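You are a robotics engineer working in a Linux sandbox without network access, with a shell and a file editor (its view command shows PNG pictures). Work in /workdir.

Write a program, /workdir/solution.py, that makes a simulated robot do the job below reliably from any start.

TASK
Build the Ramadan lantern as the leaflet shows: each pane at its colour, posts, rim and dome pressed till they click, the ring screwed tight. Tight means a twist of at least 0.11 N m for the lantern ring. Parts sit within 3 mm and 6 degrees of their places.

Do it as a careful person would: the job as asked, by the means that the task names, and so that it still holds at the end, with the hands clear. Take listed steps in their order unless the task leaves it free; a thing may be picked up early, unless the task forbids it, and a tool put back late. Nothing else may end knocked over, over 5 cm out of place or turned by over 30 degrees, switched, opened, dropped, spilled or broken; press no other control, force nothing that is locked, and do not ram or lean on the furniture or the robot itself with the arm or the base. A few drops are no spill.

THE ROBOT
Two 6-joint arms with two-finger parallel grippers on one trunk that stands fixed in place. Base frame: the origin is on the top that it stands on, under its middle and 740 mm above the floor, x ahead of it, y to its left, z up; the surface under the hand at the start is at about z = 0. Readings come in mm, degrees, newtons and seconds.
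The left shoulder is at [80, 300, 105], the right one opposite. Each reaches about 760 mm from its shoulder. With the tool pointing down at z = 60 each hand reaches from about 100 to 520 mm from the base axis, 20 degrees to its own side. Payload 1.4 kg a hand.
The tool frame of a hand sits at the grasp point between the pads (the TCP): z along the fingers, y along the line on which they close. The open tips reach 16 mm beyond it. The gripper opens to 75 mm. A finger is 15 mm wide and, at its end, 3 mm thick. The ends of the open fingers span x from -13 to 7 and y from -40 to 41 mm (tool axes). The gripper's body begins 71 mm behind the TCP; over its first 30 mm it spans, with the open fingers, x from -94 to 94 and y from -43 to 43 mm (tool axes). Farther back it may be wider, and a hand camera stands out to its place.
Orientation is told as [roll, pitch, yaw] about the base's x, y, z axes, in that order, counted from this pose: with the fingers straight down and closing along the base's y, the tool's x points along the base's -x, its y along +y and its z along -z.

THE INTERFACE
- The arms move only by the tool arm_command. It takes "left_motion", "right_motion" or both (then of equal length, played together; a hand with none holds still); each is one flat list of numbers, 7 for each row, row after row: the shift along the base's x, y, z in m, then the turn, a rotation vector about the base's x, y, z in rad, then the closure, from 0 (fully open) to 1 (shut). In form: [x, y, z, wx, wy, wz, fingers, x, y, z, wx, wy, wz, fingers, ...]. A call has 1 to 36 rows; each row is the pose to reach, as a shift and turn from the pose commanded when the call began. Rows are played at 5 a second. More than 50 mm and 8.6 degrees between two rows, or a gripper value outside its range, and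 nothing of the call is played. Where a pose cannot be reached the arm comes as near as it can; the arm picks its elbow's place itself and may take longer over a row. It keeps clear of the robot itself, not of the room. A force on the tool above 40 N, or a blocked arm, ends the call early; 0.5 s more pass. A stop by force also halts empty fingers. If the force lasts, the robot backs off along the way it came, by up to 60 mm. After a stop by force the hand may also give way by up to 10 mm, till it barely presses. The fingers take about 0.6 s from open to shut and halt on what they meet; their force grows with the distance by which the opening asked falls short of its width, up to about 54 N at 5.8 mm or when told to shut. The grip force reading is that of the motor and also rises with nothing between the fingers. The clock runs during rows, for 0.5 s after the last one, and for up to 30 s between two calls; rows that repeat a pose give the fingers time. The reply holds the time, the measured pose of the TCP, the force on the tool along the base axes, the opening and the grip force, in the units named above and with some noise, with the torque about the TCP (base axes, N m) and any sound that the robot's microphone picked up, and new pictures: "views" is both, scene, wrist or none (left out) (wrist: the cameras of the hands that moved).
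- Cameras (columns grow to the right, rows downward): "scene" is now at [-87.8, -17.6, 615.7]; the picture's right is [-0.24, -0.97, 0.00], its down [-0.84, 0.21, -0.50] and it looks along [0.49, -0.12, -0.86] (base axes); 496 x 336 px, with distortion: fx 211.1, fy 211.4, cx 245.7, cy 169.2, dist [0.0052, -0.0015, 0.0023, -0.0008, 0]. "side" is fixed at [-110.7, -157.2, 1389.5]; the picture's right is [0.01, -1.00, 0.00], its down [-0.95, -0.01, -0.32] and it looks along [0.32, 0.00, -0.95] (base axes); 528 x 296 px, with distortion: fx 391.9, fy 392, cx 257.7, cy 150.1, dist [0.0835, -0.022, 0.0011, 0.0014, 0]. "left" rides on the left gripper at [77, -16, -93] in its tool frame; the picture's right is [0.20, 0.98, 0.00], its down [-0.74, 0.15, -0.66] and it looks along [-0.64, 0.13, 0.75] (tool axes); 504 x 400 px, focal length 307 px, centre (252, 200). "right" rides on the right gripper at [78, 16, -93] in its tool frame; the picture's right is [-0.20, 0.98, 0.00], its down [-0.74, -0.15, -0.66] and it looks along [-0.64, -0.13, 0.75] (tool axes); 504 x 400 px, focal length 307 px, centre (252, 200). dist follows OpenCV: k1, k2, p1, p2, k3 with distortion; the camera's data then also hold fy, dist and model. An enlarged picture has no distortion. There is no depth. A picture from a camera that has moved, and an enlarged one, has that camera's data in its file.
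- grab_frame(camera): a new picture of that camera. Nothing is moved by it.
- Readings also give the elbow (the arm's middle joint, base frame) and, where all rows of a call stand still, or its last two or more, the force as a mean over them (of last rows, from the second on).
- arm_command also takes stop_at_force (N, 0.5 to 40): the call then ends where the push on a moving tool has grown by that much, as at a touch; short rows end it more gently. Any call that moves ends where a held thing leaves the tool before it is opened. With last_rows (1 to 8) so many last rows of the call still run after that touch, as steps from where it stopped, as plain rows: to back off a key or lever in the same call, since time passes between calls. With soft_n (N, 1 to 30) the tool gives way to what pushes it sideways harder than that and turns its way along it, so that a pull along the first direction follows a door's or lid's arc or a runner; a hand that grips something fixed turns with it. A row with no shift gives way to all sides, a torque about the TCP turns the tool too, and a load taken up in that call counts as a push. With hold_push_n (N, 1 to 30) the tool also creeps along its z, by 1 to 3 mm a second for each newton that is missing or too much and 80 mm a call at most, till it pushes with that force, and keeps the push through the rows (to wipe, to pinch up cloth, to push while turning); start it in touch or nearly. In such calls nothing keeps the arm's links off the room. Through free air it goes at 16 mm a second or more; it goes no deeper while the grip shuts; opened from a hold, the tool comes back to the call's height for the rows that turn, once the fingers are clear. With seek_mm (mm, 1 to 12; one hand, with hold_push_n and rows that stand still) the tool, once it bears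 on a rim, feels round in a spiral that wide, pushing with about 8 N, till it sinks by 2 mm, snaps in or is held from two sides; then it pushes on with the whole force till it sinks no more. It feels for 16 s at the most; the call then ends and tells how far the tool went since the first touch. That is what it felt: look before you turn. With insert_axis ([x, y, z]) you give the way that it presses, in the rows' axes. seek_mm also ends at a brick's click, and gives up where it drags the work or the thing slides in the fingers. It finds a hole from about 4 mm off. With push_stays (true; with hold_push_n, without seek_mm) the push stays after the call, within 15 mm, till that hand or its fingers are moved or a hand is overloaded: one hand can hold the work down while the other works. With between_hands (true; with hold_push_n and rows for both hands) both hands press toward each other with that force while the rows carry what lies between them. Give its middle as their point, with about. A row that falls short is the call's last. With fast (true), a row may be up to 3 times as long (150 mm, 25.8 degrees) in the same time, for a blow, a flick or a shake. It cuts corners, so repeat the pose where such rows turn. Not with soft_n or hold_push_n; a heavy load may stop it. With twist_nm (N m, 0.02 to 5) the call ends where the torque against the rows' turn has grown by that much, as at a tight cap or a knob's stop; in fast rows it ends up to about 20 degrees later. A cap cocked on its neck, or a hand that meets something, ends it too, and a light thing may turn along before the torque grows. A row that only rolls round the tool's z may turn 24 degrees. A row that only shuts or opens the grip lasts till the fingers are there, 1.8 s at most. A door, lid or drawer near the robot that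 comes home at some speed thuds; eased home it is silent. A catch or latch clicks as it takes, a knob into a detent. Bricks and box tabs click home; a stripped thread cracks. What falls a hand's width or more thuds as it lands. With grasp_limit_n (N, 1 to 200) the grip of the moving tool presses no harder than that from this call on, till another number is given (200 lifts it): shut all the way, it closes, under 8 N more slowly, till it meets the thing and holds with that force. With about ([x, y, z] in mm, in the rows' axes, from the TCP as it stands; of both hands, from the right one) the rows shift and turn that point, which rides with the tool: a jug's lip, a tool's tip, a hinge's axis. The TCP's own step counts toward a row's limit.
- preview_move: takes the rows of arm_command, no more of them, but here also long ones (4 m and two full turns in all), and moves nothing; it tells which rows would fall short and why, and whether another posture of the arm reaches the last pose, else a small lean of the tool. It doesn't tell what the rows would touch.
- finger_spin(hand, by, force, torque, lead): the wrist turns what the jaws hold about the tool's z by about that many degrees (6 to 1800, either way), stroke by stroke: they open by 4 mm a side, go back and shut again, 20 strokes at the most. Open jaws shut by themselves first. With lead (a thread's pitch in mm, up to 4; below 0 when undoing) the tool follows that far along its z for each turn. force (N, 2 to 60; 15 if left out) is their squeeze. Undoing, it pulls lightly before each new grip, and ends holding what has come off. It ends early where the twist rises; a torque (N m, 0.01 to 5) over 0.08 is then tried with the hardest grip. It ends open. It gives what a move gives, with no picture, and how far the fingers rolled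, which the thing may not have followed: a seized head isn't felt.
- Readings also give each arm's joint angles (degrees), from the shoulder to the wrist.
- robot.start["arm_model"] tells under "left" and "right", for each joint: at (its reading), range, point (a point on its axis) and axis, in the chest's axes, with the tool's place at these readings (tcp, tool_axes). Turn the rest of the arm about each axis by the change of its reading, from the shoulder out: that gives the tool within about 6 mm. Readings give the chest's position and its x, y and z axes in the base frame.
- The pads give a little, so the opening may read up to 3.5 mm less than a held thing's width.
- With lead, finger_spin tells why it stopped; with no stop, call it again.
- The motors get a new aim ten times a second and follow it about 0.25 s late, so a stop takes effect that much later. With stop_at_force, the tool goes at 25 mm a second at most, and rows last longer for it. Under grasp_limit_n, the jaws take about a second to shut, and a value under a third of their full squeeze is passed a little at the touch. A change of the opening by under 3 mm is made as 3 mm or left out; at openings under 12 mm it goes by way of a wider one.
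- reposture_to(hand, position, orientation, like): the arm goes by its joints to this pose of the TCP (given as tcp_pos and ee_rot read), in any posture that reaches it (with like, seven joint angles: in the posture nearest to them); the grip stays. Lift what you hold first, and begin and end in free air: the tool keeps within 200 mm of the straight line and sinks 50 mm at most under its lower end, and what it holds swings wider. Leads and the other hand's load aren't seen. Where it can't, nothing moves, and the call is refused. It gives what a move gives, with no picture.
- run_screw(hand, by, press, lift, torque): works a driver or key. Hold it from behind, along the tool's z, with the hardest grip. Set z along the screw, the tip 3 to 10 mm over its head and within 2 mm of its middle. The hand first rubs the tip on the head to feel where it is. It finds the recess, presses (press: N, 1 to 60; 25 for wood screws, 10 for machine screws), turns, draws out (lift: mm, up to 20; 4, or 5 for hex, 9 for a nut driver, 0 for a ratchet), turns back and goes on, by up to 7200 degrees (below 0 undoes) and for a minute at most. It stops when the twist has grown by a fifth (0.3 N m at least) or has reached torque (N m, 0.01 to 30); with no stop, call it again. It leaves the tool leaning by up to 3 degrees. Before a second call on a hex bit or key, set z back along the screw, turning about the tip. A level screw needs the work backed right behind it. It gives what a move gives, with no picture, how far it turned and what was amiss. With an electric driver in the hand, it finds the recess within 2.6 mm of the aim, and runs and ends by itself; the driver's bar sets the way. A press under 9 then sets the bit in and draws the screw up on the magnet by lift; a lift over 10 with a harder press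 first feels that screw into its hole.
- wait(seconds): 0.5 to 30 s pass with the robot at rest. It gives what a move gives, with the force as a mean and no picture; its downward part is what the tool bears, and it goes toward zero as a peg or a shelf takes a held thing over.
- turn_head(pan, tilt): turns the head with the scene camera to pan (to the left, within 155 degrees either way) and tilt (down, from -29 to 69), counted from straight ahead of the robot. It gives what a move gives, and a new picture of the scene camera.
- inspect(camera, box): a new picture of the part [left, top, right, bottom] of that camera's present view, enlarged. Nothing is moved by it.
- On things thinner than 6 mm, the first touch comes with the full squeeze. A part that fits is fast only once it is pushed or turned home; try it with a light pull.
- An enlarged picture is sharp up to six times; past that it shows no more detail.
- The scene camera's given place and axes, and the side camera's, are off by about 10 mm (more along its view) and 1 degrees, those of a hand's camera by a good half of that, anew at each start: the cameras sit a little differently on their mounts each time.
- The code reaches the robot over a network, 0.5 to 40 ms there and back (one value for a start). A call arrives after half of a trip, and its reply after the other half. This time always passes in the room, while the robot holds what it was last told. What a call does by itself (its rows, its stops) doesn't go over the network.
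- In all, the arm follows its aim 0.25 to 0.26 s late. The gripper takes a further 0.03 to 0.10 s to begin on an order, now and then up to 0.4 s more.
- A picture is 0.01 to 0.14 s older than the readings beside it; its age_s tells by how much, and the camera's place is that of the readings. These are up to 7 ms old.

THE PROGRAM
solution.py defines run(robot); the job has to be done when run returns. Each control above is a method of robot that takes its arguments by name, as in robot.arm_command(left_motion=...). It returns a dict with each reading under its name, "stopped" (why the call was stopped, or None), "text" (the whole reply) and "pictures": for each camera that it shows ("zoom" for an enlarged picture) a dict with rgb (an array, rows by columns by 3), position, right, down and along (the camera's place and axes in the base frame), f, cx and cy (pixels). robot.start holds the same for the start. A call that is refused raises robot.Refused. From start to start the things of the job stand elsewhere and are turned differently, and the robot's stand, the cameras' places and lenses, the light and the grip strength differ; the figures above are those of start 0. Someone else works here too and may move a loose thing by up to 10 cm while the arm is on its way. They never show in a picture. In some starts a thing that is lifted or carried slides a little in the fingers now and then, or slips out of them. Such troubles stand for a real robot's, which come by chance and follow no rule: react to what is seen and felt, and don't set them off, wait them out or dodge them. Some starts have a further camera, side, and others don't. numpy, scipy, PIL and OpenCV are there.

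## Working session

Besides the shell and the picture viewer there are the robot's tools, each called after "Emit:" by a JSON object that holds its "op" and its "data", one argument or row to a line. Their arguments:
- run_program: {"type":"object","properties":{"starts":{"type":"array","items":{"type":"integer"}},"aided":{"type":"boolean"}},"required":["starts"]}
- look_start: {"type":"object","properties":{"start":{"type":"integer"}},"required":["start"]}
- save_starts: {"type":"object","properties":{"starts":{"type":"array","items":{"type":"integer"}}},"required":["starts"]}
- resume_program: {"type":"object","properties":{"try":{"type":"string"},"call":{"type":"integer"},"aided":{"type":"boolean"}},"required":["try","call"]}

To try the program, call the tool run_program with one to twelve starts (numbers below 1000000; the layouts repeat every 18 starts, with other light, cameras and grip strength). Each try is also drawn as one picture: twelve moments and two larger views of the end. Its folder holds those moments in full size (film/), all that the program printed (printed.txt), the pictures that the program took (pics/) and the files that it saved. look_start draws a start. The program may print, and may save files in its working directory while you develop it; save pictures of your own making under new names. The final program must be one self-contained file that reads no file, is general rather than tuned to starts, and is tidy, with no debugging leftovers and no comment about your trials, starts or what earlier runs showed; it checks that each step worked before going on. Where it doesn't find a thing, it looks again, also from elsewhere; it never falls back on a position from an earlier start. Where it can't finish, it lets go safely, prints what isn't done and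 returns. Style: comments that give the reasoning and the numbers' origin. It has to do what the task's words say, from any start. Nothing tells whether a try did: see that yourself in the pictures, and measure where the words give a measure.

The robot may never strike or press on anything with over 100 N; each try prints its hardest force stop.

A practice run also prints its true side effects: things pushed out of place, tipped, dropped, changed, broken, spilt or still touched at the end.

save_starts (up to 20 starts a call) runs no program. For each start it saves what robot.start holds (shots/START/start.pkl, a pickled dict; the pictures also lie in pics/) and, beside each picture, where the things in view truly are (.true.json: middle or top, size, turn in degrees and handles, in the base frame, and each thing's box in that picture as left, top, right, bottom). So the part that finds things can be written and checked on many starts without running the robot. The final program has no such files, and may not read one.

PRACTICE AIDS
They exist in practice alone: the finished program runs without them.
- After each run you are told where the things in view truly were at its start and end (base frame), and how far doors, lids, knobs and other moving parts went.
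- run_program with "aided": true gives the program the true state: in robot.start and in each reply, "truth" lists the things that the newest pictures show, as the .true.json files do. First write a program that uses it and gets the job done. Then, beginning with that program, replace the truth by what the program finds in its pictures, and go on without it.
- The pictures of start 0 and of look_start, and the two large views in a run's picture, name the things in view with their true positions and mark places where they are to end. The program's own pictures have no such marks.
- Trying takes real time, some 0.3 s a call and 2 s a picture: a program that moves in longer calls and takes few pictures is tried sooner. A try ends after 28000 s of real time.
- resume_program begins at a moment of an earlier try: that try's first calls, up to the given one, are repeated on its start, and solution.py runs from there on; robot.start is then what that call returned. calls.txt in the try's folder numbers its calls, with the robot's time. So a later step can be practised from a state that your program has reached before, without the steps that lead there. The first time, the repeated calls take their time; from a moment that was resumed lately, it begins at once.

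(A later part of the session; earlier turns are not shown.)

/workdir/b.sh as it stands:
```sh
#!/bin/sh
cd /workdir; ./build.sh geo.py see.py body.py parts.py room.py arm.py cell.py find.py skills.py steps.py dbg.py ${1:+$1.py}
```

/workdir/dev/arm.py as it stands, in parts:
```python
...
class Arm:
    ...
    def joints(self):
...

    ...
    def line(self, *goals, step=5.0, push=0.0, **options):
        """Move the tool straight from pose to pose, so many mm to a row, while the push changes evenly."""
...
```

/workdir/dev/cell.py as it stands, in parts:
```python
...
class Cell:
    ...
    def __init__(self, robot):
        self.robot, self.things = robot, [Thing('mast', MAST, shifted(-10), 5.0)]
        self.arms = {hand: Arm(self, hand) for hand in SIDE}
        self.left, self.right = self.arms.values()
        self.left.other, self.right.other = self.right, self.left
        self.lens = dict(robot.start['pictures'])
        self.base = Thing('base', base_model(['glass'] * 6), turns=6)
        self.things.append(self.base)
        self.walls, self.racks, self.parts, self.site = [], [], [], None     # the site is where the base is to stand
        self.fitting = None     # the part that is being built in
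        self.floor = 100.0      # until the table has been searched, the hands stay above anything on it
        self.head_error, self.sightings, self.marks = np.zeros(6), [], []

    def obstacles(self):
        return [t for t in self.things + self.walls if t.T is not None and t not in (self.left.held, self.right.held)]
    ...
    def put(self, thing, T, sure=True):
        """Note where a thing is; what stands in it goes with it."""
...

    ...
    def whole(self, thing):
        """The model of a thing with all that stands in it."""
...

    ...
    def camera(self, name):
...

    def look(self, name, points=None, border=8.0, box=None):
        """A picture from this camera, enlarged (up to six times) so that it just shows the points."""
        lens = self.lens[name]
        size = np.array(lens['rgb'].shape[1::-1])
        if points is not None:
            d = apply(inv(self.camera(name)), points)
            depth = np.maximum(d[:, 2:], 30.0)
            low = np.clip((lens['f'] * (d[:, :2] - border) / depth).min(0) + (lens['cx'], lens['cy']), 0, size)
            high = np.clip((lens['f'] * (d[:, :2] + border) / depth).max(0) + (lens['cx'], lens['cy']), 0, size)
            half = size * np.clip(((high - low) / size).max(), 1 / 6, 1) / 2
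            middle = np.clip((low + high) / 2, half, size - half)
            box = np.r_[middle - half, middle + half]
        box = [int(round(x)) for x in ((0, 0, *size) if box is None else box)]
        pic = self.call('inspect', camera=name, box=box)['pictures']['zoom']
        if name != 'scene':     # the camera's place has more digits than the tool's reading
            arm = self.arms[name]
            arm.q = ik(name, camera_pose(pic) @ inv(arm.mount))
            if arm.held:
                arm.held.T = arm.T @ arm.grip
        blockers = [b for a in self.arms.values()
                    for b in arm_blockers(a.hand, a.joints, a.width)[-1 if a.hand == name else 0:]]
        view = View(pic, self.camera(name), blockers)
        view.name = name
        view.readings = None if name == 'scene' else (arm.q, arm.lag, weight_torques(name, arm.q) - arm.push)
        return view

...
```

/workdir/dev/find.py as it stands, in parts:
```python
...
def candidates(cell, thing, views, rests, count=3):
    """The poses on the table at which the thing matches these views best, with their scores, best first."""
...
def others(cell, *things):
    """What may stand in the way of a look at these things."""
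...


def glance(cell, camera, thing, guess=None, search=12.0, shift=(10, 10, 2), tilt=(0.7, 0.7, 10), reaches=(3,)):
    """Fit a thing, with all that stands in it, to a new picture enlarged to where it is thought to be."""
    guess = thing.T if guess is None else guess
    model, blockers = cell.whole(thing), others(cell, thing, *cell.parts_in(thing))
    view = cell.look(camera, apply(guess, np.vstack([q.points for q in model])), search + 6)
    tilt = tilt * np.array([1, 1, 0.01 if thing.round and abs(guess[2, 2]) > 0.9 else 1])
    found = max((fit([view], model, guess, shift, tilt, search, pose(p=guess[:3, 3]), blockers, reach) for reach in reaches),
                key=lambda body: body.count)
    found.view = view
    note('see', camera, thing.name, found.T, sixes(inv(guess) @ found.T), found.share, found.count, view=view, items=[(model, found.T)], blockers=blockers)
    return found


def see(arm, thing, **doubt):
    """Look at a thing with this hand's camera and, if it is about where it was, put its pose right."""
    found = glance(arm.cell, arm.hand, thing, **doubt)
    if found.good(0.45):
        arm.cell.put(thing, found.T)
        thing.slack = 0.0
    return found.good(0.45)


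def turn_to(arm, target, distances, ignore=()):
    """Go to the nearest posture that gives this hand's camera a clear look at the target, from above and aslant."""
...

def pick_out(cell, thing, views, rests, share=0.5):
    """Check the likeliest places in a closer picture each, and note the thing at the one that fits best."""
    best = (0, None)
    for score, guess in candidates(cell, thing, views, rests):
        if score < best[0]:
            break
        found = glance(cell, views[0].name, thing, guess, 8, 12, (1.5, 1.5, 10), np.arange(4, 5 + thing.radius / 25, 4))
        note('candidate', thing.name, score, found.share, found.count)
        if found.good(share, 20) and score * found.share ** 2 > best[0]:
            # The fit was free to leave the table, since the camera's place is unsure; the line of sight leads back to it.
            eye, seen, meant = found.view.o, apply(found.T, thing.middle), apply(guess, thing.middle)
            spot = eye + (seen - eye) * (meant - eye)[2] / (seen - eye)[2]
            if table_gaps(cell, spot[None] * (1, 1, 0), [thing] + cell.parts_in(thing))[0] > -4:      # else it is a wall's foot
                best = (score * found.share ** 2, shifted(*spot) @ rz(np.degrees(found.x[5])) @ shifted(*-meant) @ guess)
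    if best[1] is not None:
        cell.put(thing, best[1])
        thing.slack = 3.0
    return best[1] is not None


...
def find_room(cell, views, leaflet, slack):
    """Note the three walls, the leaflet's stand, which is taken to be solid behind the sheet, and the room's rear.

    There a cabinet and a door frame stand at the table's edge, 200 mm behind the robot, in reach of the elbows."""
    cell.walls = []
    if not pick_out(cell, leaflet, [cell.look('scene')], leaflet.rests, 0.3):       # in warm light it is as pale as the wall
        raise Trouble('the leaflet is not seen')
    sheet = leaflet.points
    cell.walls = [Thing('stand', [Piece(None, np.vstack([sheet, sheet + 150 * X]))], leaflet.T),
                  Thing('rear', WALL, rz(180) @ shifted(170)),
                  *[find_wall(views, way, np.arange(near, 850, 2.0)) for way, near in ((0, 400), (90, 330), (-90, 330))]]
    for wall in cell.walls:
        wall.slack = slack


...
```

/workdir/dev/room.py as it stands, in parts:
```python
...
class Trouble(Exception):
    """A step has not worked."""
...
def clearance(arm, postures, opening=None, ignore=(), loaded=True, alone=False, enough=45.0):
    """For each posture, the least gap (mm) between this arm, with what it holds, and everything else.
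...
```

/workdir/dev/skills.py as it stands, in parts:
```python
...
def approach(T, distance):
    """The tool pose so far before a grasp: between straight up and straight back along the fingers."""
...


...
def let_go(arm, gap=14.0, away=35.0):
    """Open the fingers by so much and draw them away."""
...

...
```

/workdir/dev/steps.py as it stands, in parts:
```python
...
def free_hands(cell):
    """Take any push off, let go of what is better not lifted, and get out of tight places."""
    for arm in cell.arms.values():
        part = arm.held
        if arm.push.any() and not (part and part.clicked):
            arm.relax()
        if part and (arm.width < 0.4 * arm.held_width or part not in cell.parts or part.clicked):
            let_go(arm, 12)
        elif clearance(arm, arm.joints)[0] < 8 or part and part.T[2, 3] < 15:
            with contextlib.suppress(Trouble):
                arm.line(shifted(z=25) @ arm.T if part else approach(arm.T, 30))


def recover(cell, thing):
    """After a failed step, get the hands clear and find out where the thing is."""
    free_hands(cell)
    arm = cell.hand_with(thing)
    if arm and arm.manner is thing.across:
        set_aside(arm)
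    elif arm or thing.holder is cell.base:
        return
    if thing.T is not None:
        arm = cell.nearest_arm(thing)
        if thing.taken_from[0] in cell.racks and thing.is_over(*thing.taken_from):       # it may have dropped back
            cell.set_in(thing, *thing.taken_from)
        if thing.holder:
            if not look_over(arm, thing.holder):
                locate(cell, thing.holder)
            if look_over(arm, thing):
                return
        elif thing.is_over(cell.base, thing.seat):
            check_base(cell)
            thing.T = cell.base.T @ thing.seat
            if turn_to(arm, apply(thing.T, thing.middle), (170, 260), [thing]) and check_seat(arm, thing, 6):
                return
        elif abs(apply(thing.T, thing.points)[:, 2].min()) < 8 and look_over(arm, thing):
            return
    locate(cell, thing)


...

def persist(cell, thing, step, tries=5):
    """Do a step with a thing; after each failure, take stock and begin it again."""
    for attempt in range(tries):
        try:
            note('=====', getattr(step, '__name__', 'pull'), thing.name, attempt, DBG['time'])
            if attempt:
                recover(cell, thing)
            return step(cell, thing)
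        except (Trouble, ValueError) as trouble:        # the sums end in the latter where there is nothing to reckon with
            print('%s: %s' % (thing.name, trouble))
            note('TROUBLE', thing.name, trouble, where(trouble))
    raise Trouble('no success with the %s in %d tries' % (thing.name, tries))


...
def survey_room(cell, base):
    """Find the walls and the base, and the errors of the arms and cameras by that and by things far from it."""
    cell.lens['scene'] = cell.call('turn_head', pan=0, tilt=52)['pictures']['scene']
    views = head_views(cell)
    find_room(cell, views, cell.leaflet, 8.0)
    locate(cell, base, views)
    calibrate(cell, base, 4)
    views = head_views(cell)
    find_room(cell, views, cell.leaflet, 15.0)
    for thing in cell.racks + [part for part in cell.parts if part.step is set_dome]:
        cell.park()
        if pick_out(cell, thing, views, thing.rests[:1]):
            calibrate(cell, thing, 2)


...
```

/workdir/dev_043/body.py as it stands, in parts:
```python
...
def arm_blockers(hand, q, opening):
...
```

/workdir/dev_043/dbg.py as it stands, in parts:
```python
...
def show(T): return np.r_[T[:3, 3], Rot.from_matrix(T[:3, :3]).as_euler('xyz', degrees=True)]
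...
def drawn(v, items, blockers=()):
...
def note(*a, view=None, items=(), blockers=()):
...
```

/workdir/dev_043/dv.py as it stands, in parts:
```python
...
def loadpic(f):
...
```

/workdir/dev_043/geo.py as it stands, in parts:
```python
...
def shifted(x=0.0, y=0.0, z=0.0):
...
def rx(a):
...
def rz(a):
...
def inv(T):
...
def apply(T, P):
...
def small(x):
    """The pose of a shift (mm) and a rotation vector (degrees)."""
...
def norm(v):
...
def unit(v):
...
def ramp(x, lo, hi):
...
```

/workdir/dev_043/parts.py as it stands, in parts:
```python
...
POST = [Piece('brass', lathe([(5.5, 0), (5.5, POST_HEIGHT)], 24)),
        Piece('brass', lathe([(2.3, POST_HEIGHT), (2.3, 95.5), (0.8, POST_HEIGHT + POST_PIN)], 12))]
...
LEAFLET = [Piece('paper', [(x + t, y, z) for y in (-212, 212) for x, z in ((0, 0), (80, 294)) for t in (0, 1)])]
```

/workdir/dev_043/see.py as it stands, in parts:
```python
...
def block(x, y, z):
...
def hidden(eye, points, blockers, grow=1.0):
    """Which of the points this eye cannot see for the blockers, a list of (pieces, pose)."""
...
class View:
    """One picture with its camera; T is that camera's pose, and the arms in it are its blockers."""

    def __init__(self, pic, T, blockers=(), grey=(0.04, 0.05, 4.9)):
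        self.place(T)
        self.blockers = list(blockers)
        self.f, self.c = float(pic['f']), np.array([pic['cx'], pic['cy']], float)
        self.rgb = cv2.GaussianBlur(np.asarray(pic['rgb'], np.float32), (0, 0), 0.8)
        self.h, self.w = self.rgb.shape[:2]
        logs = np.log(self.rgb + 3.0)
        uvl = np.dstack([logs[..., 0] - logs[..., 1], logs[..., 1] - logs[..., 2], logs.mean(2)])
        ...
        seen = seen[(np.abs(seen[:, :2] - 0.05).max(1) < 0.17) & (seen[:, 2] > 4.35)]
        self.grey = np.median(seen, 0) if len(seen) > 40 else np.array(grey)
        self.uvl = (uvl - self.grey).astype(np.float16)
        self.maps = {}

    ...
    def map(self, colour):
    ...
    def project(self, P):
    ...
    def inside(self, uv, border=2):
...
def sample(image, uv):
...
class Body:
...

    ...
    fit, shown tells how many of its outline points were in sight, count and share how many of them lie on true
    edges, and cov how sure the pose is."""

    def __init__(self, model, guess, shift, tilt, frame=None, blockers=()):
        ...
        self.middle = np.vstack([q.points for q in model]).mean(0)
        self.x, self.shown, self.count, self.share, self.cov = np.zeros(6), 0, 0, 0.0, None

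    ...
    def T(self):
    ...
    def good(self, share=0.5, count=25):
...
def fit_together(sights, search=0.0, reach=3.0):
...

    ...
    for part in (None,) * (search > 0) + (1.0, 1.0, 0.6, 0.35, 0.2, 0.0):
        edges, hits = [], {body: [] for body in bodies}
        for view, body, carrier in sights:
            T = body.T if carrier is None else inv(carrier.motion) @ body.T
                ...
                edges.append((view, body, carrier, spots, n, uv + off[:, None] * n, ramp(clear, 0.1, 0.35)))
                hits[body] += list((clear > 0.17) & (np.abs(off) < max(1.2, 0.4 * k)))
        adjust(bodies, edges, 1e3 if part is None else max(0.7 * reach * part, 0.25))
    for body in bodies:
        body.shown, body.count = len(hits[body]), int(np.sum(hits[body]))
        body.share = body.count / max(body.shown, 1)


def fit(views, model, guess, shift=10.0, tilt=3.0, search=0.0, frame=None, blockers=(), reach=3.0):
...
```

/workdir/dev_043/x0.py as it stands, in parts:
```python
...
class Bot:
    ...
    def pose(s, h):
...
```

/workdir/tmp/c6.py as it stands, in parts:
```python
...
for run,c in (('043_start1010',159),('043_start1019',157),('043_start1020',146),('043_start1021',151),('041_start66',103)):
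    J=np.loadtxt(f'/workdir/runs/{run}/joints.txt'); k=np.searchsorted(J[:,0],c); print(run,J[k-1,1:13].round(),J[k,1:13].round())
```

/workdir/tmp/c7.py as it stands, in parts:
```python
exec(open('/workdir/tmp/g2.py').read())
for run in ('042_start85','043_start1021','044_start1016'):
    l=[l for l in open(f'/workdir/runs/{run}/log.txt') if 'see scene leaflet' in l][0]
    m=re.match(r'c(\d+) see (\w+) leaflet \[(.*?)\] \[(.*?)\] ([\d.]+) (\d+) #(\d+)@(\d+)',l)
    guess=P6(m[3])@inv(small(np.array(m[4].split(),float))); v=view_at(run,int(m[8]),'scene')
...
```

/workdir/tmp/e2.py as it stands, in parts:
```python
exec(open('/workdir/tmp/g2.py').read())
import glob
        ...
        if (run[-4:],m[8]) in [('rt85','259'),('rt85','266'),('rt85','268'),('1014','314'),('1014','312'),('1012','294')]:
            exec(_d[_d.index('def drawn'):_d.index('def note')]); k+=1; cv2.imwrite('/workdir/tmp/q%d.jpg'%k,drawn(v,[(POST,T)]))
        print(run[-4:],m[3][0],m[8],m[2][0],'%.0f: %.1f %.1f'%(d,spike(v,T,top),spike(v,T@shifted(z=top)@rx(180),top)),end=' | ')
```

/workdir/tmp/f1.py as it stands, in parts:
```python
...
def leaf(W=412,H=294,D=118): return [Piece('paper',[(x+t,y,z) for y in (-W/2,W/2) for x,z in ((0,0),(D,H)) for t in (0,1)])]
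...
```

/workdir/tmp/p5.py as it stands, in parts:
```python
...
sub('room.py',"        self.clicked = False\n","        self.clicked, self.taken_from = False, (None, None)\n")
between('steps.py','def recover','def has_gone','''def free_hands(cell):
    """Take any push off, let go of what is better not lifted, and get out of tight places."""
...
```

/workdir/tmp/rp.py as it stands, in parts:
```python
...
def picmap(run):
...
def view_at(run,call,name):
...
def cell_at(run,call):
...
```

View /workdir/tmp/a.png

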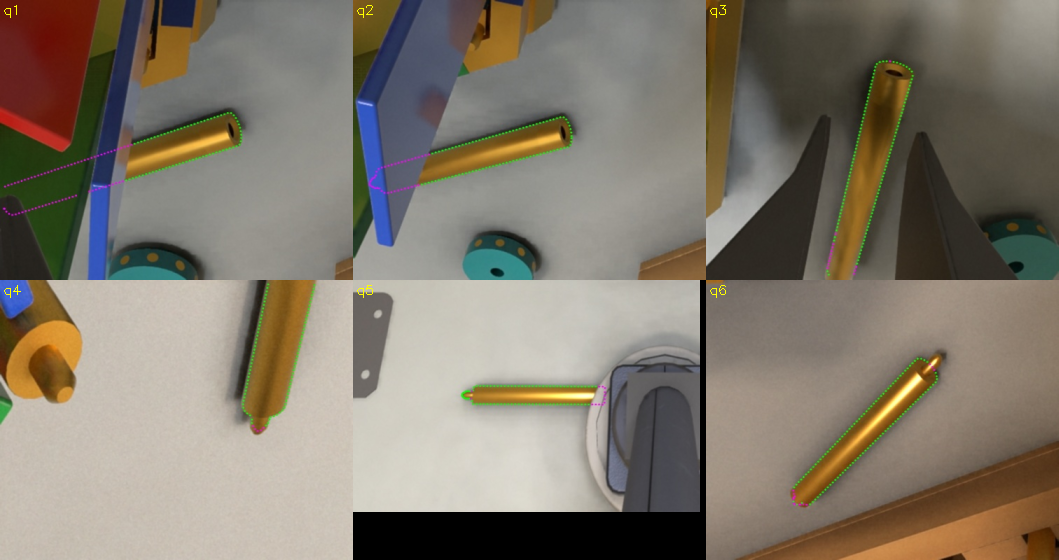

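```bash
cd /workdir && rm -rf dev_044 && cp -r dev dev_044 && cat > tmp/ed.py <<'E'
import sys; sys.path.insert(0,'tmp'); from sub import sub
sub('find.py','''    found = max((fit([view], model, guess, shift, tilt, search, pose(p=guess[:3, 3]), blockers, reach) for reach in reaches),
                key=lambda body: body.count)
''','''    # The long sides of a loose post fit wherever it is taken to end, so several places along it are tried.
    slides = (0, -8, 8, -16, 16, -24, 24) if thing.model is POST and not thing.holder else (0,)
    found = max((fit([view], model, guess @ shifted(z=slide), shift, tilt, search, pose(p=guess[:3, 3]), blockers, reach)
                 for reach in reaches for slide in slides), key=lambda body: body.count)
''')
sub('find.py','''def see(arm, thing, **doubt):
''','''def turn_round(thing, found):
    """A lying post or candle fits its outline either way round; but from its top a pin or wick stands out, dark in blue light.

    If that shows on 3 mm more at what was taken for the foot, the thing's pose is turned end for end. Tells whether it was."""
    def spike(T):
        axis = apply(T, block((0,), (0,), top + np.arange(-8, 9)))
        across = np.array([-3.5, -1, -0.5, 0, 0.5, 1, 3.5])[:, None] * unit(np.cross(T[:3, 2], axis[0] - view.o))
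        uv = view.project(axis[:, None] + across)
        blue = np.log(sample(view.rgb, uv)[..., 2] + 3.0)
        dip, bare = blue[:, [0, -1]].min(1) - blue[:, 1:-1].min(1), sample(view.map('pale'), uv[:, [0, -1]]).prod(1)
        return np.sum(ramp(dip, 0.1, 0.3) * bare * view.inside(uv[:, 3]) * ~hidden(view.o, axis, view.blockers))

    view, top = found.view, thing.points[:, 2].max()
    flip = shifted(z=top) @ rx(180)
    wrong = thing.round and abs(found.T[2, 2]) < 0.5 and spike(found.T @ flip) > spike(found.T) + 3
    if wrong:
        note('turned round', thing.name)
        thing.T = thing.T @ flip
    return wrong


def see(arm, thing, **doubt):
''')
sub('find.py','''        thing.slack = 0.0
    return found.good(0.45)
''','''        thing.slack = 0.0
        if turn_round(thing, found):
            raise Trouble('the %s lies the other way round' % thing.name)
    return found.good(0.45)
''')
sub('find.py','''    best = (0, None)
''','''    best = (0, None, None)
''')
sub('find.py','''                best = (score * found.share ** 2, shifted(*spot) @ rz(np.degrees(found.x[5])) @ shifted(*-meant) @ guess)
    if best[1] is not None:
        cell.put(thing, best[1])
        thing.slack = 3.0
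''','''                best = (score * found.share ** 2, shifted(*spot) @ rz(np.degrees(found.x[5])) @ shifted(*-meant) @ guess, found)
    if best[1] is not None:
        cell.put(thing, best[1])
        thing.slack = 3.0
        turn_round(thing, best[2])
''')
sub('find.py','''        if found.good(share, 20) and score * found.share ** 2 > best[0]:''','''        if found.good(share, 20) and not found.one_sided and score * found.share ** 2 > best[0]:''')
sub('see.py','''        edges, hits = [], {body: [] for body in bodies}
''','''        edges, hits = [], {body: [np.zeros((0, 3))] for body in bodies}
''')
sub('see.py','''                hits[body] += list((clear > 0.17) & (np.abs(off) < max(1.2, 0.4 * k)))
''','''                hits[body].append(np.c_[np.ones(len(n)), n] * ((clear > 0.17) & (np.abs(off) < max(1.2, 0.4 * k)))[:, None])
''')
sub('see.py','''        body.shown, body.count = len(hits[body]), int(np.sum(hits[body]))
        body.share = body.count / max(body.shown, 1)
''','''        rows = np.vstack(hits[body])
        body.shown, body.count = len(rows), int(rows[:, 0].sum())
        body.share, body.one_sided = body.count / max(body.shown, 1), norm(rows[:, 1:].sum(0)) > 0.85 * body.count
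''')
sub('see.py','''    edges, and cov how sure the pose is."""''','''    edges, one_sided whether that is just one straight edge, and cov how sure the pose is."""''')
sub('see.py','''        self.x, self.shown, self.count, self.share, self.cov = np.zeros(6), 0, 0, 0.0, None''','''        self.x, self.shown, self.count, self.share, self.one_sided, self.cov = np.zeros(6), 0, 0, 0.0, False, None''')
sub('steps.py','''        if part and (arm.width < 0.4 * arm.held_width or part not in cell.parts or part.clicked):
            let_go(arm, 12)
        elif clearance(arm, arm.joints)[0] < 8 or part and part.T[2, 3] < 15:
            with contextlib.suppress(Trouble):
                arm.line(shifted(z=25) @ arm.T if part else approach(arm.T, 30))
''','''        with contextlib.suppress(Trouble):
            if part and (arm.width < 0.4 * arm.held_width or part not in cell.parts or part.clicked):
                let_go(arm, 12)
            elif clearance(arm, arm.joints)[0] < 8 or part and part.T[2, 3] < 15:
                arm.line(shifted(z=25) @ arm.T if part else approach(arm.T, 30))
''')
E
python3 tmp/ed.py; head -20 runs/044_start1016/log.txt | cut -c1-200; cat > tmp/e3.py <<'E'
exec(open('/workdir/tmp/g2.py').read())
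ims=[]
for run in ('044_start1016','043_start1021'):
    L=[l for l in open(f'/workdir/runs/{run}/log.txt') if 'see scene leaflet' in l]
    m=re.match(r'c(\d+) see (\w+) leaflet \[(.*?)\] \[(.*?)\] ([\d.]+) (\d+) #(\d+)@(\d+)',L[0])
    v=view_at(run,int(m[8]),'scene'); w=view_at(run,int(m[8])-1,'scene'); print(v.grey,w.grey)
    exec(_d[_d.index('def drawn'):_d.index('def note')])
    ims.append(np.hstack([drawn(v,[(LEAFLET,P6(m[3]))])]+[cv2.cvtColor((255*x.map('paper')).astype(np.uint8),cv2.COLOR_GRAY2BGR) for x in (v,w)]))
cv2.imwrite('/workdir/tmp/a.png',np.vstack(ims))
E
python3 tmp/e3.py
```

```text
c2 ===== survey_room base 0 3.90 
c15 see scene leaflet [457.7 -390.8 -0.7 -1.2 -1.7 -1.] [2.3 -2.1 -0.7 -1.1 -1.7 4.] 0.27 59 #1@15
c15 candidate leaflet 0.48 0.27 59 
c16 see scene leaflet [514.1 -517.6 -1.9 -0.5 -0.6 12.6] [2.3 3.7 -1.9 -0.5 -0.6 -1.4] 0.24 43 #2@16
c16 candidate leaflet 0.26 0.24 43 
c17 see scene leaflet [403.4 -224.8 -0.8 -0.1 -0.2 76.] [-2.2 0.8 -0.8 -0.1 -0.2 2.1] 0.37 47 #3@17
c17 candidate leaflet 0.24 0.37 47 
c17 wall 1.00 572.00 35.45 
c17 wall 91.00 464.00 59.37 
c17 wall -91.00 696.00 10.35 
c18 see scene base [340.8 157.8 -55.7 2 0.9 -133.2] [-24.1 11.5 -55.7 2.1 0.9 -0.5] 0.28 87 #4@18
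c18 candidate base 0.14 0.28 87 
c19 see scene base [189.1 -190.2 -0.1 -0.3 0.5 -144.9] [3.6 -0.1 -0.1 -0.3 0.5 -3.6] 0.11 39 #5@19
c19 candidate base 0.14 0.11 39 
c20 see scene base [509.2 293.7 -0.2 0.1 0.1 -100.6] [-2 0.8 -0.2 0.1 0.1 2.7] 0.10 31 #6@20
c20 candidate base 0.13 0.10 31 
c20 route 11.00 400 3 3 
c22 route 11.00 100 2 3 
c25 see left base [318 156.9 -32.4 1.6 1.1 47.8] [5.4 -20.4 -32.4 1.6 1.2 4.4] 0.30 97 #7@25
c25 candidate base 0.15 0.30 97 
[0.04 0.05 4.9 ] [-0.    0.02  4.95]
[0.03 0.07 4.91] [0.01 0.04 4.9 ]
```

View /workdir/tmp/a.png

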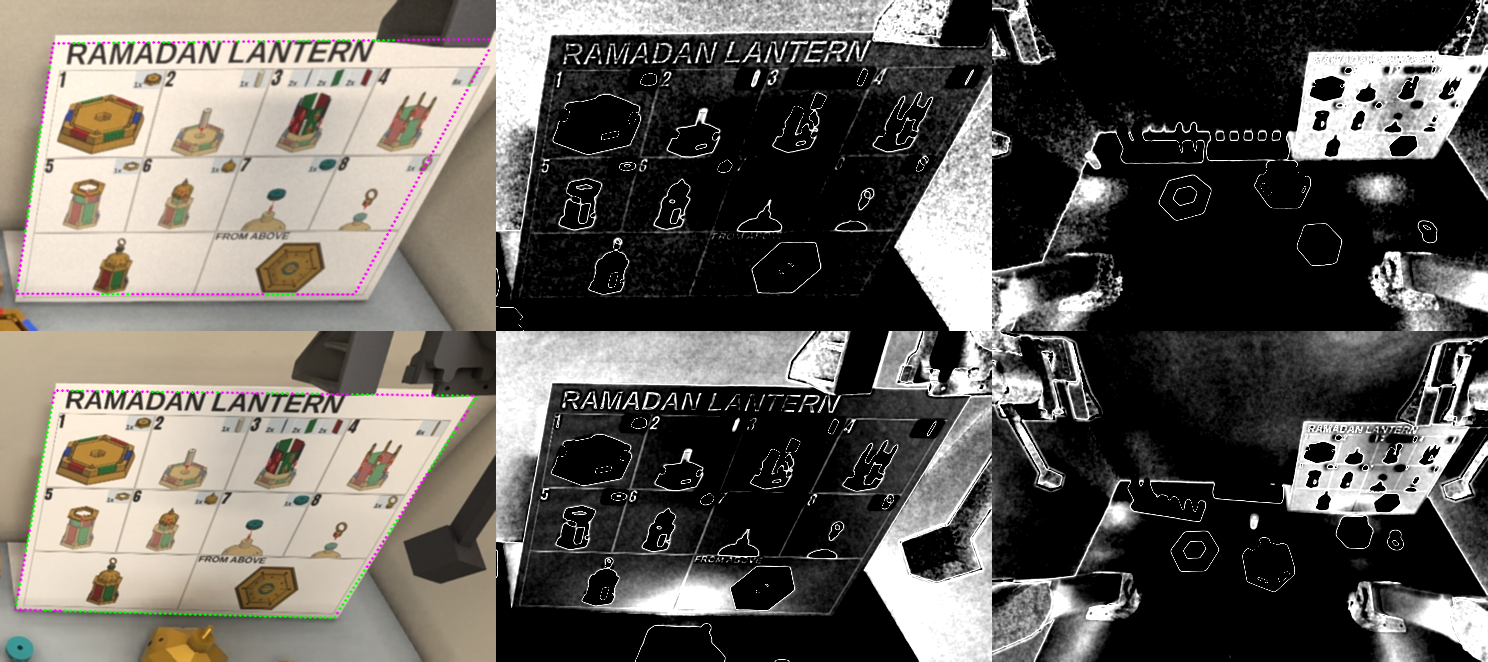

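```bash
cd /workdir && ./b.sh >/dev/null; cat > tmp/e3.py <<'E'
exec(open('/workdir/tmp/g2.py').read())
for f in sorted(glob.glob('/workdir/runs/04[234]*/log.txt')):
    run=f.split('/')[-2]
    L=[l for l in open(f) if 'see scene leaflet' in l]
    cs=[int(l.split()[0][1:]) for l in L]
    firsts=[l for l,c in zip(L,cs) if c-1 not in cs]
    out=[]
    for l in firsts[:1]+firsts[2:3]:
        m=re.match(r'c(\d+) see (\w+) leaflet \[(.*?)\] \[(.*?)\] ([\d.]+) (\d+) #(\d+)@(\d+)',l)
        call=int(m[8])-1; cell=cell_at(run,call); cell.walls=[]; leaf=cell.leaflet
        view=view_at(run,call,'scene')
        J=[x.split() for x in open(f'/workdir/runs/{run}/joints.txt') if int(x.split()[0])<=call][-1]; J=np.array(J[1:],float)
        view.blockers=arm_blockers('left',J[:6],J[12])+arm_blockers('right',J[6:12],J[13])
        C=candidates(cell,leaf,[view],leaf.rests)
        fits=[fit([view],LEAFLET,g,(20,20,1),(0.5,0.5,10),15,None,others(cell,leaf),12) for s,g in C]
        k=int(np.argmax([b.count*s for b,(s,g) in zip(fits,C)])); b=fits[k]
        old=P6(m[3]); 
        out.append('%d %s sc %.2f/%.2f sh %.2f n %d d %s old %s'%(k,show(b.T)[[0,1,5]].round(),C[k][0],C[1][0] if len(C)>1 else 0,b.share,b.count,(show(b.T)-show(old))[[0,1,5]].round(),m[5]))
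    print(run[:3],run[9:],' | '.join(out).replace('. ',' ').replace('  ',' '))
E
python3 tmp/e3.py 2>&1 | tail -40
```

```text
042 73 0 [ 455 -485  -3.] sc 0.40/0.22 sh 0.86 n 56 d [11 -5 -1.] old 0.86 | 0 [ 415 -467  -4.] sc 0.40/0.23 sh 0.71 n 48 d [ 5 -1 -2.] old 0.87
042 76 0 [ 414 -410  3.] sc 0.43/0.28 sh 0.74 n 56 d [-20 10  3.] old 1.00 | 0 [ 427 -419  -1.] sc 0.49/0.27 sh 0.97 n 69 d [-19 -25 -2.] old 0.99
042 77 0 [ 422 -434  1.] sc 0.46/0.23 sh 0.92 n 57 d [ 4 -1 -1.] old 0.99 | 0 [ 424 -456  -1.] sc 0.43/0.25 sh 0.83 n 50 d [ 2 0 -1.] old 0.95
042 79 0 [ 430 -412  -1.] sc 0.51/0.23 sh 0.90 n 76 d [ 6 0 -1.] old 1.00 | 0 [ 433 -408  -1.] sc 0.50/0.23 sh 0.95 n 80 d [ 2 1 -1.] old 1.00
042 80 0 [ 450 -349  -1.] sc 0.50/0.28 sh 0.88 n 69 d [ 6 -1 -1.] old 0.98 | 0 [ 431 -357  -1.] sc 0.49/0.26 sh 0.92 n 71 d [ 1 1 -0.] old 0.99
042 82 0 [ 428 -351  3.] sc 0.42/0.23 sh 0.59 n 47 d [-19  5  4.] old 0.97 | 0 [ 426 -354  -0.] sc 0.41/0.24 sh 0.96 n 74 d [ 3 1 -1.] old 1.00
042 83 0 [ 437 -406  -1.] sc 0.50/0.26 sh 0.96 n 69 d [10 -4 -2.] old 1.00 | 0 [ 443 -401  1.] sc 0.50/0.30 sh 0.99 n 72 d [ 3 1 -1.] old 1.00
042 85 0 [ 370 -345  3.] sc 0.43/0.26 sh 0.71 n 60 d [-23  8  3.] old 0.62 | 0 [ 384 -352  -0.] sc 0.46/0.27 sh 0.88 n 69 d [-5 5 -0.] old 0.71
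042 86 0 [ 406 -423  -1.] sc 0.43/0.26 sh 0.97 n 72 d [ 2 2 -0.] old 0.98 | 0 [ 415 -420  -1.] sc 0.44/0.26 sh 0.96 n 71 d [4 2 1.] old 0.93
042 87 0 [ 459 -374  -6.] sc 0.41/0.26 sh 0.38 n 31 d [33 -6 -7.] old 1.00 | 0 [ 434 -352  -0.] sc 0.53/0.26 sh 0.90 n 78 d [ 3 2 -1.] old 1.00
042 88 0 [ 429 -396  0.] sc 0.44/0.26 sh 0.93 n 70 d [0 1 0.] old 1.00 | 0 [ 431 -416  -1.] sc 0.44/0.25 sh 0.97 n 71 d [ 1 1 -0.] old 0.96
042 89 0 [ 444 -429  1.] sc 0.38/0.21 sh 0.73 n 59 d [-13  7  2.] old 0.92 | 0 [ 452 -436  -1.] sc 0.42/0.21 sh 0.90 n 71 d [18 -5 -1.] old 0.95
043 1008 0 [ 466 -392  -4.] sc 0.45/0.25 sh 0.74 n 64 d [23 -9 -5.] old 0.97 | 0 [ 430 -412  -1.] sc 0.49/0.23 sh 0.99 n 86 d [ 3 0 -1.] old 1.00
043 1009 0 [ 445 -475  -7.] sc 0.43/0.26 sh 0.68 n 50 d [ 23 -13 -5.] old 0.96 | 0 [ 419 -466  -0.] sc 0.41/0.24 sh 0.88 n 65 d [-1 3 1.] old 0.88
043 1010 0 [ 463 -407  -4.] sc 0.43/0.25 sh 0.58 n 42 d [17 -1 -5.] old 1.00 | 0 [ 437 -400  1.] sc 0.46/0.25 sh 0.92 n 68 d [ 1 1 -0.] old 0.98
043 1011 0 [ 401 -265  -2.] sc 0.53/0.27 sh 0.92 n 70 d [-6 2 1.] old 0.96 | 0 [ 427 -253  -2.] sc 0.55/0.29 sh 0.97 n 74 d [ 5 1 -1.] old 0.97
043 1013 0 [ 432 -451  1.] sc 0.43/0.20 sh 0.91 n 69 d [ 2 1 -0.] old 0.96 | 0 [ 441 -446  1.] sc 0.42/0.22 sh 0.86 n 67 d [ 3 -0 0.] old 0.94
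043 1014 0 [ 414 -396  3.] sc 0.38/0.21 sh 0.65 n 43 d [-22 10  4.] old 0.99 | 0 [ 433 -409  -1.] sc 0.42/0.22 sh 0.94 n 58 d [ 3 1 -1.] old 0.98
043 1017 0 [ 438 -397  2.] sc 0.48/0.21 sh 0.95 n 61 d [-4 2 1.] old 0.99 | 0 [ 414 -426  -3.] sc 0.42/0.23 sh 0.93 n 56 d [3 2 0.] old 0.91
043 1019 0 [ 409 -392  3.] sc 0.48/0.29 sh 0.81 n 55 d [-13  6  2.] old 1.00 | 0 [ 442 -399  1.] sc 0.54/0.28 sh 0.93 n 62 d [ 2 1 -0.] old 1.00
043 1020 0 [ 435 -336  1.] sc 0.50/0.30 sh 0.87 n 62 d [-2 -0 0.] old 0.97 | 0 [ 429 -356  -1.] sc 0.47/0.25 sh 0.91 n 62 d [ 3 2 -1.] old 0.95
043 1021 0 [ 349 -375  1.] sc 0.43/0.26 sh 0.63 n 62 d [-25 12  4.] old 0.57 | 0 [ 383 -352  -0.] sc 0.49/0.29 sh 0.88 n 72 d [ 1 2 -1.] old 0.96
043 1022 0 [ 434 -405  -0.] sc 0.49/0.23 sh 0.93 n 69 d [ 2 1 -1.] old 1.00 | 0 [ 410 -421  -3.] sc 0.43/0.22 sh 0.83 n 60 d [ 2 1 -1.] old 0.94
043 1023 0 [ 442 -358  -0.] sc 0.51/0.28 sh 0.94 n 81 d [ 2 1 -1.] old 1.00 | 0 [ 432 -353  -0.] sc 0.50/0.27 sh 0.93 n 81 d [ 1 2 -0.] old 1.00
044 1010 0 [ 464 -408  -3.] sc 0.42/0.24 sh 0.62 n 45 d [18 -1 -4.] old 1.00 | 0 [ 437 -400  1.] sc 0.48/0.23 sh 0.89 n 66 d [ 2 1 -0.] old 1.00
044 1012 0 [ 400 -403  3.] sc 0.42/0.23 sh 0.66 n 47 d [-16 10  3.] old 1.00 | 0 [ 447 -388  1.] sc 0.46/0.23 sh 0.87 n 60 d [ 2 1 -1.] old 0.97
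044 1013 0 [ 431 -451  1.] sc 0.43/0.21 sh 0.92 n 70 d [ 1 1 -0.] old 0.97 | 0 [ 425 -458  -0.] sc 0.38/0.21 sh 0.88 n 67 d [2 1 0.] old 0.88
044 1014 0 [ 414 -396  3.] sc 0.38/0.20 sh 0.71 n 47 d [-22 10  4.] old 0.99 | 0 [ 433 -409  -1.] sc 0.43/0.24 sh 0.95 n 58 d [ 4 1 -1.] old 0.97
044 1015 0 [ 402 -397  5.] sc 0.35/0.22 sh 0.70 n 48 d [-30 15  5.] old 0.96 | 0 [ 433 -406  -0.] sc 0.40/0.19 sh 0.92 n 60 d [ 2 1 -0.] old 0.94
044 1016 0 [ 450 -386  -6.] sc 0.48/0.26 sh 0.60 n 54 d [-8 5 -5.] old 0.27
044 1018 0 [ 453 -364  -9.] sc 0.40/0.24 sh 0.58 n 38 d [36 -7 -8.] old 1.00 | 0 [ 426 -354  -0.] sc 0.47/0.27 sh 0.90 n 64 d [ 3 1 -1.] old 1.00
044 1019 0 [ 409 -392  3.] sc 0.48/0.30 sh 0.80 n 55 d [-13  6  2.] old 1.00 | 0 [ 441 -401  1.] sc 0.54/0.28 sh 0.95 n 63 d [ 3 1 -0.] old 1.00
044 1024 0 [ 422 -412  -1.] sc 0.51/0.24 sh 0.90 n 75 d [ 2 1 -0.] old 1.00 | 0 [ 431 -417  -2.] sc 0.50/0.22 sh 0.95 n 78 d [ 1 1 -0.] old 1.00
044 1025 0 [ 426 -424  -1.] sc 0.42/0.21 sh 0.97 n 63 d [ 2 0 -0.] old 0.99 | 0 [ 435 -428  -1.] sc 0.43/0.22 sh 0.95 n 62 d [ 3 1 -0.] old 0.99
044 1026 0 [ 432 -408  -1.] sc 0.52/0.24 sh 0.93 n 65 d [ 3 -4 -1.] old 1.00 | 0 [ 430 -411  -1.] sc 0.52/0.27 sh 0.97 n 67 d [ 3 1 -1.] old 1.00
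044 1029 0 [ 413 -262  -1.] sc 0.54/0.28 sh 0.77 n 64 d [-6 0 2.] old 0.96 | 0 [ 426 -251  -2.] sc 0.54/0.29 sh 0.94 n 76 d [ 4 2 -1.] old 0.97
```

```bash
cd /workdir && cat > tmp/ed.py <<'E'
import sys; sys.path.insert(0,'tmp'); from sub import sub
sub('see.py','''    """One picture with its camera; T is that camera's pose, and the arms in it are its blockers."""

    def __init__(self, pic, T, blockers=(), grey=(0.04, 0.05, 4.9)):''','''    """One picture with its camera; T is that camera's pose, and the arms in it are its blockers.

    Unless it is given, the table's grey is taken from the picture or, if that shows too little table, is the usual one."""

    def __init__(self, pic, T, blockers=(), grey=None):''')
sub('see.py','''        self.grey = np.median(seen, 0) if len(seen) > 40 else np.array(grey)
''','''        self.grey = grey if grey is not None else np.median(seen, 0) if len(seen) > 40 else np.array([0.04, 0.05, 4.9])
''')
sub('cell.py','''    def look(self, name, points=None, border=8.0, box=None):''','''    def look(self, name, points=None, border=8.0, box=None, grey=None):''')
sub('cell.py','''        view = View(pic, self.camera(name), blockers)''','''        view = View(pic, self.camera(name), blockers, grey)''')
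sub('cell.py','''        self.head_error, self.sightings, self.marks = np.zeros(6), [], []
''','''        self.head_error, self.sightings, self.marks = np.zeros(6), [], []
        self.pans = itertools.cycle((0, -12, 12))       # where the head looks at each attempt to survey the room
''')
sub('find.py','''tilt=(0.7, 0.7, 10), reaches=(3,)):''','''tilt=(0.7, 0.7, 10), reaches=(3,), grey=None):''')
sub('find.py','''for q in model])), search + 6)''','''for q in model])), search + 6, grey=grey)''')
sub('find.py','''def pick_out(cell, thing, views, rests, share=0.5):''','''def pick_out(cell, thing, views, rests, share=0.5, grey=None):''')
sub('find.py','''np.arange(4, 5 + thing.radius / 25, 4))''','''np.arange(4, 5 + thing.radius / 25, 4), grey)''')
sub('find.py','''    cell.walls = []
    if not pick_out(cell, leaflet, [cell.look('scene')], leaflet.rests, 0.3):       # in warm light it is as pale as the wall
''','''    cell.walls, whole = [], cell.look('scene')
    if not pick_out(cell, leaflet, [whole], leaflet.rests, 0.3, whole.grey):        # only the exact grey tells paper from wall
''')
sub('steps.py','''    elif arm or thing.holder is cell.base:
        return
''','''    elif arm or thing.holder is cell.base or not cell.marks:        # without marks, the survey begins afresh anyway
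        return
''')
sub('steps.py','''    cell.lens['scene'] = cell.call('turn_head', pan=0, tilt=52)['pictures']['scene']
''','''    if not cell.marks:
        cell.lens['scene'] = cell.call('turn_head', pan=next(cell.pans), tilt=52)['pictures']['scene']
''')
sub('steps.py','def persist(cell, thing, step, tries=5):','def persist(cell, thing, step, tries=8):')
sub('dbg.py','def persist(cell, thing, step, tries=5):','def persist(cell, thing, step, tries=8):')
E
python3 tmp/ed.py; ./b.sh; cat > tmp/e3.py <<'E'
exec(open('/workdir/tmp/g2.py').read())
for f in sorted(glob.glob('/workdir/runs/04[234]*/log.txt')):
    run=f.split('/')[-2]
    L=[l for l in open(f) if 'see scene leaflet' in l]
    cs=[int(l.split()[0][1:]) for l in L]
    firsts=[l for l,c in zip(L,cs) if c-1 not in cs]
    out=[]
    for l in firsts[:1]+firsts[2:3]:
        m=re.match(r'c(\d+) see (\w+) leaflet \[(.*?)\] \[(.*?)\] ([\d.]+) (\d+) #(\d+)@(\d+)',l)
        call=int(m[8]); w=view_at(run,call-1,'scene'); v=view_at(run,call,'scene')
        J=[x.split() for x in open(f'/workdir/runs/{run}/joints.txt') if int(x.split()[0])<=call][-1]; J=np.array(J[1:],float)
        v=View(loadpic(picmap(run)[call]),v.T,arm_blockers('left',J[:6],J[12])+arm_blockers('right',J[6:12],J[13]),w.grey)
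        old=P6(m[3]); g=old@inv(small(np.array(m[4].split(),float)))
        b=max((fit([v],LEAFLET,g,12,(1.5,1.5,10),8,pose(p=g[:3,3]),[],r) for r in (4,8,12)),key=lambda b:b.count)
        out.append('%.2f<%s %.0f'%(b.share,m[5],norm((b.T-old)[:3,3])))
    print(run[9:],' '.join(out),end=' | ')
E
python3 tmp/e3.py 2>&1 | tail -40
```

```text
73 0.91<0.86 1 0.85<0.87 0 | 76 1.00<1.00 0 0.59<0.99 21 | 77 0.99<0.99 0 0.94<0.95 0 | 79 1.00<1.00 0 1.00<1.00 0 | 80 0.99<0.98 0 1.00<0.99 0 | 82 0.97<0.97 0 1.00<1.00 0 | 83 1.00<1.00 0 1.00<1.00 0 | 85 0.96<0.62 11 1.00<0.71 11 | 86 0.98<0.98 0 0.99<0.93 2 | 87 1.00<1.00 0 0.99<1.00 0 | 88 0.99<1.00 0 0.99<0.96 0 | 89 0.92<0.92 0 0.93<0.95 16 | 1008 0.97<0.97 0 1.00<1.00 0 | 1009 0.96<0.96 0 0.88<0.88 0 | 1010 1.00<1.00 0 0.99<0.98 0 | 1011 0.96<0.96 0 0.97<0.97 0 | 1013 0.96<0.96 0 0.94<0.94 0 | 1014 0.99<0.99 0 0.98<0.98 0 | 1017 0.99<0.99 0 0.93<0.91 1 | 1019 1.00<1.00 0 1.00<1.00 0 | 1020 0.97<0.97 0 1.00<0.95 0 | 1021 0.93<0.57 10 1.00<0.96 0 | 1022 1.00<1.00 0 0.94<0.94 0 | 1023 0.99<1.00 0 1.00<1.00 0 | 1010 1.00<1.00 0 1.00<1.00 0 | 1012 1.00<1.00 0 0.99<0.97 0 | 1013 0.96<0.97 0 0.88<0.88 0 | 1014 0.98<0.99 0 0.98<0.97 0 | 1015 0.96<0.96 0 0.97<0.94 0 | 1016 1.00<0.27 42 | 1018 1.00<1.00 0 1.00<1.00 0 | 1019 1.00<1.00 0 1.00<1.00 0 | 1024 1.00<1.00 0 0.99<1.00 0 | 1025 0.98<0.99 0 0.99<0.99 0 | 1026 1.00<1.00 0 1.00<1.00 0 | 1029 0.96<0.96 0 0.97<0.97 0 | 
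```

```bash
cd /workdir && cat tmp/many.sh; (timeout 560 tmp/many.sh "4 8" 31 drop=post 2>&1 | tail -20); grep -h "TROUBLE\|CRASH\|turned round\|BUILT\|GAVE" simruns/4_31/log.txt simruns/8_31/log.txt | cut -c1-200
```

```text
#!/bin/bash
# many.sh "layouts" seed opts...
export OMP_NUM_THREADS=1 OPENBLAS_NUM_THREADS=1; cp /workdir/solution.py /workdir/tmp/sol_$$.py; export SOL=/workdir/tmp/sol_$$.py
L=$1; S=$2; shift 2
echo $L | tr ' ' '\n' | xargs -P 2 -I{} sh -c "timeout 900 python3 /workdir/dev/sim.py {} $S $* > /workdir/tmp/o_{}_$S.txt 2>&1"
for l in $L; do echo "== $l"; uniq -c /workdir/tmp/o_${l}_$S.txt | tail -n 12 | cut -c5-200; done; rm $SOL
== 4
  1    SIM 498 FELL post from 41 [ 356. -160.    0.] [-1.  0.  0.]
  1 post: the right arm fell short: the held thing left the tool
  1    SIM 539 HIT other arm
  3    SIM 540 HIT other arm
  1    SIM 781 HIT right rim -1.8 ball 19 
  1 BUILT
  1 real 335 sim 1147 calls 909 arm 112 pics 40
  1 RESULT 4 31 in base: 17 snapped 8 twist 0.24
== 8
  1    SIM 466 FELL post from 33 [357. -53.   0.] [-1.  0.  0.]
  1 post: the right arm fell short: the held thing left the tool
  1    SIM 549 HIT other arm
  1    SIM 550 HIT other arm
  3    SIM 552 HIT other arm
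  2    SIM 553 HIT other arm
  1    SIM 784 HIT right rim -1.6 ball 19 
  1 BUILT
  1 real 331 sim 1161 calls 906 arm 111 pics 39
  1 RESULT 8 31 in base: 17 snapped 8 twist 0.24
c397 TROUBLE post the right arm fell short: the held thing left the tool follow:987 < travel:1010 < bring:1820 < set_post:2233 < set_part:2523 < guarded:2641 
c907 BUILT 
c376 TROUBLE post the right arm fell short: the held thing left the tool follow:987 < line:1030 < grab:1654 < fetch:2193 < set_post:2232 < set_part:2523 < guarded:2641 
c904 BUILT 
```

```bash
cd /workdir && grep -n "LEFT rim\|LEFT dome\|LEFT crown\|press\|heard\|TROUBLE" runs/044_start1010/log.txt | tail -22 | cut -c1-170; sed -n 313,330p dev/steps.py
```

```text
597:c531 press 12 True [4.3 -3.1 4.1 -1.1 -1.8 -0.3] [0.8 1.3 13.6] 2.80 
632:c563 press 4 False [-0.92 1.06 -0.08 0.13 -0.28 0.25] [-0.1 0.2 3.8] 3.00 
633:c564   TEXT ['heard: snap'] 
634:c564 press 12 True [5.8 -0.2 1.6 -0.1 -1.4 0.5] [0.9 1 12.1] 3.00 
672:c598 press 4 False [1.77 1.85 0.82 -0.09 -0.31 0.32] [0.2 -1.5 6.7] 3.00 
673:c599   TEXT ['heard: snap'] 
674:c599 press 12 True [4 -0.1 1.2 -0.6 -0.8 0.3] [-0.9 -1.1 13.] 3.00 
714:c631 press 4 False [-0.46 -1.57 -0.23 0.04 -0.79 -0.56] [-0.7 0.9 4.3] 3.00 
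715:c632   TEXT ['heard: snap'] 
716:c632 press 12 True [2.6 -1.9 0.2 0.1 -1.8 -0.8] [0.9 -0.7 11.7] 3.00 
752:c661 press 4 False [1.5 0 2 1.1 -0.7 -0.3] [1 -0.9 5.4] 2.00 
753:c662 press 9 False [2.4 0.1 2.3 1.6 -1.3 -0.5] [1.9 -0.8 10.8] 2.10 
773:c685   TEXT ['heard: snap'] 
782:c690 LEFT rim [-0.25 -0.09 1.41 -0.13 0.14 -0.59] 0.92 517 
813:c715 press 4 False [2 -0.2 2.8 0.4 -0.7 0.1] [0 0.1 3.4] 22.60 
814:c716 press 12 False [5.8 0.7 6.4 0.6 -2.1 0.2] [0.3 0.6 11.8] 22.60 
822:c720 press 20 False [1.8 -1.05 1.65 0.14 -1.4 0.92] [-0.4 1 19.6] 22.60 
830:c724   TEXT ['heard: snap'] 
831:c724 press 27 True [5.6 0.4 -0 0.1 -1.7 1.1] [0.6 2.2 26.4] 22.60 
839:c730 LEFT dome [0.17 0.12 -0.34 0.14 -0.04 0.59] 0.87 321 
886:c765 LEFT crown [-0.49 0.36 0.2 -0.13 -0.6 -0.41] 0.82 117 
974:c830   TEXT ['heard: pop, pop', 'stopped in row 3 (right hand): the held thing left the tool; the commanded pose is now the measured one'] 
    tilts, fingertips = np.array([10, 20, 30, 40]), (4, 0, TIP)
    poses = ((rim.seat @ rim.alike)[:, None] @ rz(90) @ held_at((0, 0, COLLAR_TOP), tilts, fingertips))
    scores = np.array([ease_at(arm, cell.base.T @ poses, FULL_OPENING, [rim], 15) - 0.4 * tilts for arm in cell.arms.values()])
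    if np.isinf(scores.max()):
        raise Trouble('no hand can press the rim')
    i, j, k = np.unravel_index(np.argmax(scores), scores.shape)
    arm, on_base = list(cell.arms.values())[i], poses[j, k]
    arm.closure = 0.0
    arm.travel(approach(cell.base.T @ on_base, 25))
    watch(arm, apply(rim.T, rim.middle))
    for height in (10, 4):
        measure(arm, rim)
        arm.settle(shifted(z=height) @ cell.base.T @ on_base, fingertips)
    goal = cell.base.T @ on_base
    arm.line(shifted(z=-3) @ goal, step=2, touching=True)
    for force in (4, 12, 19, 25, 30, 34):       # the robot gives up at 40 N, and presses up to 3 N harder than asked
        arm.line(shifted(z=-1.5) @ arm.T, step=0.8, push=downward(arm, force, fingertips), touching=True)
        sunk = (apply(goal, fingertips) - apply(arm.T, fingertips))[2]
```

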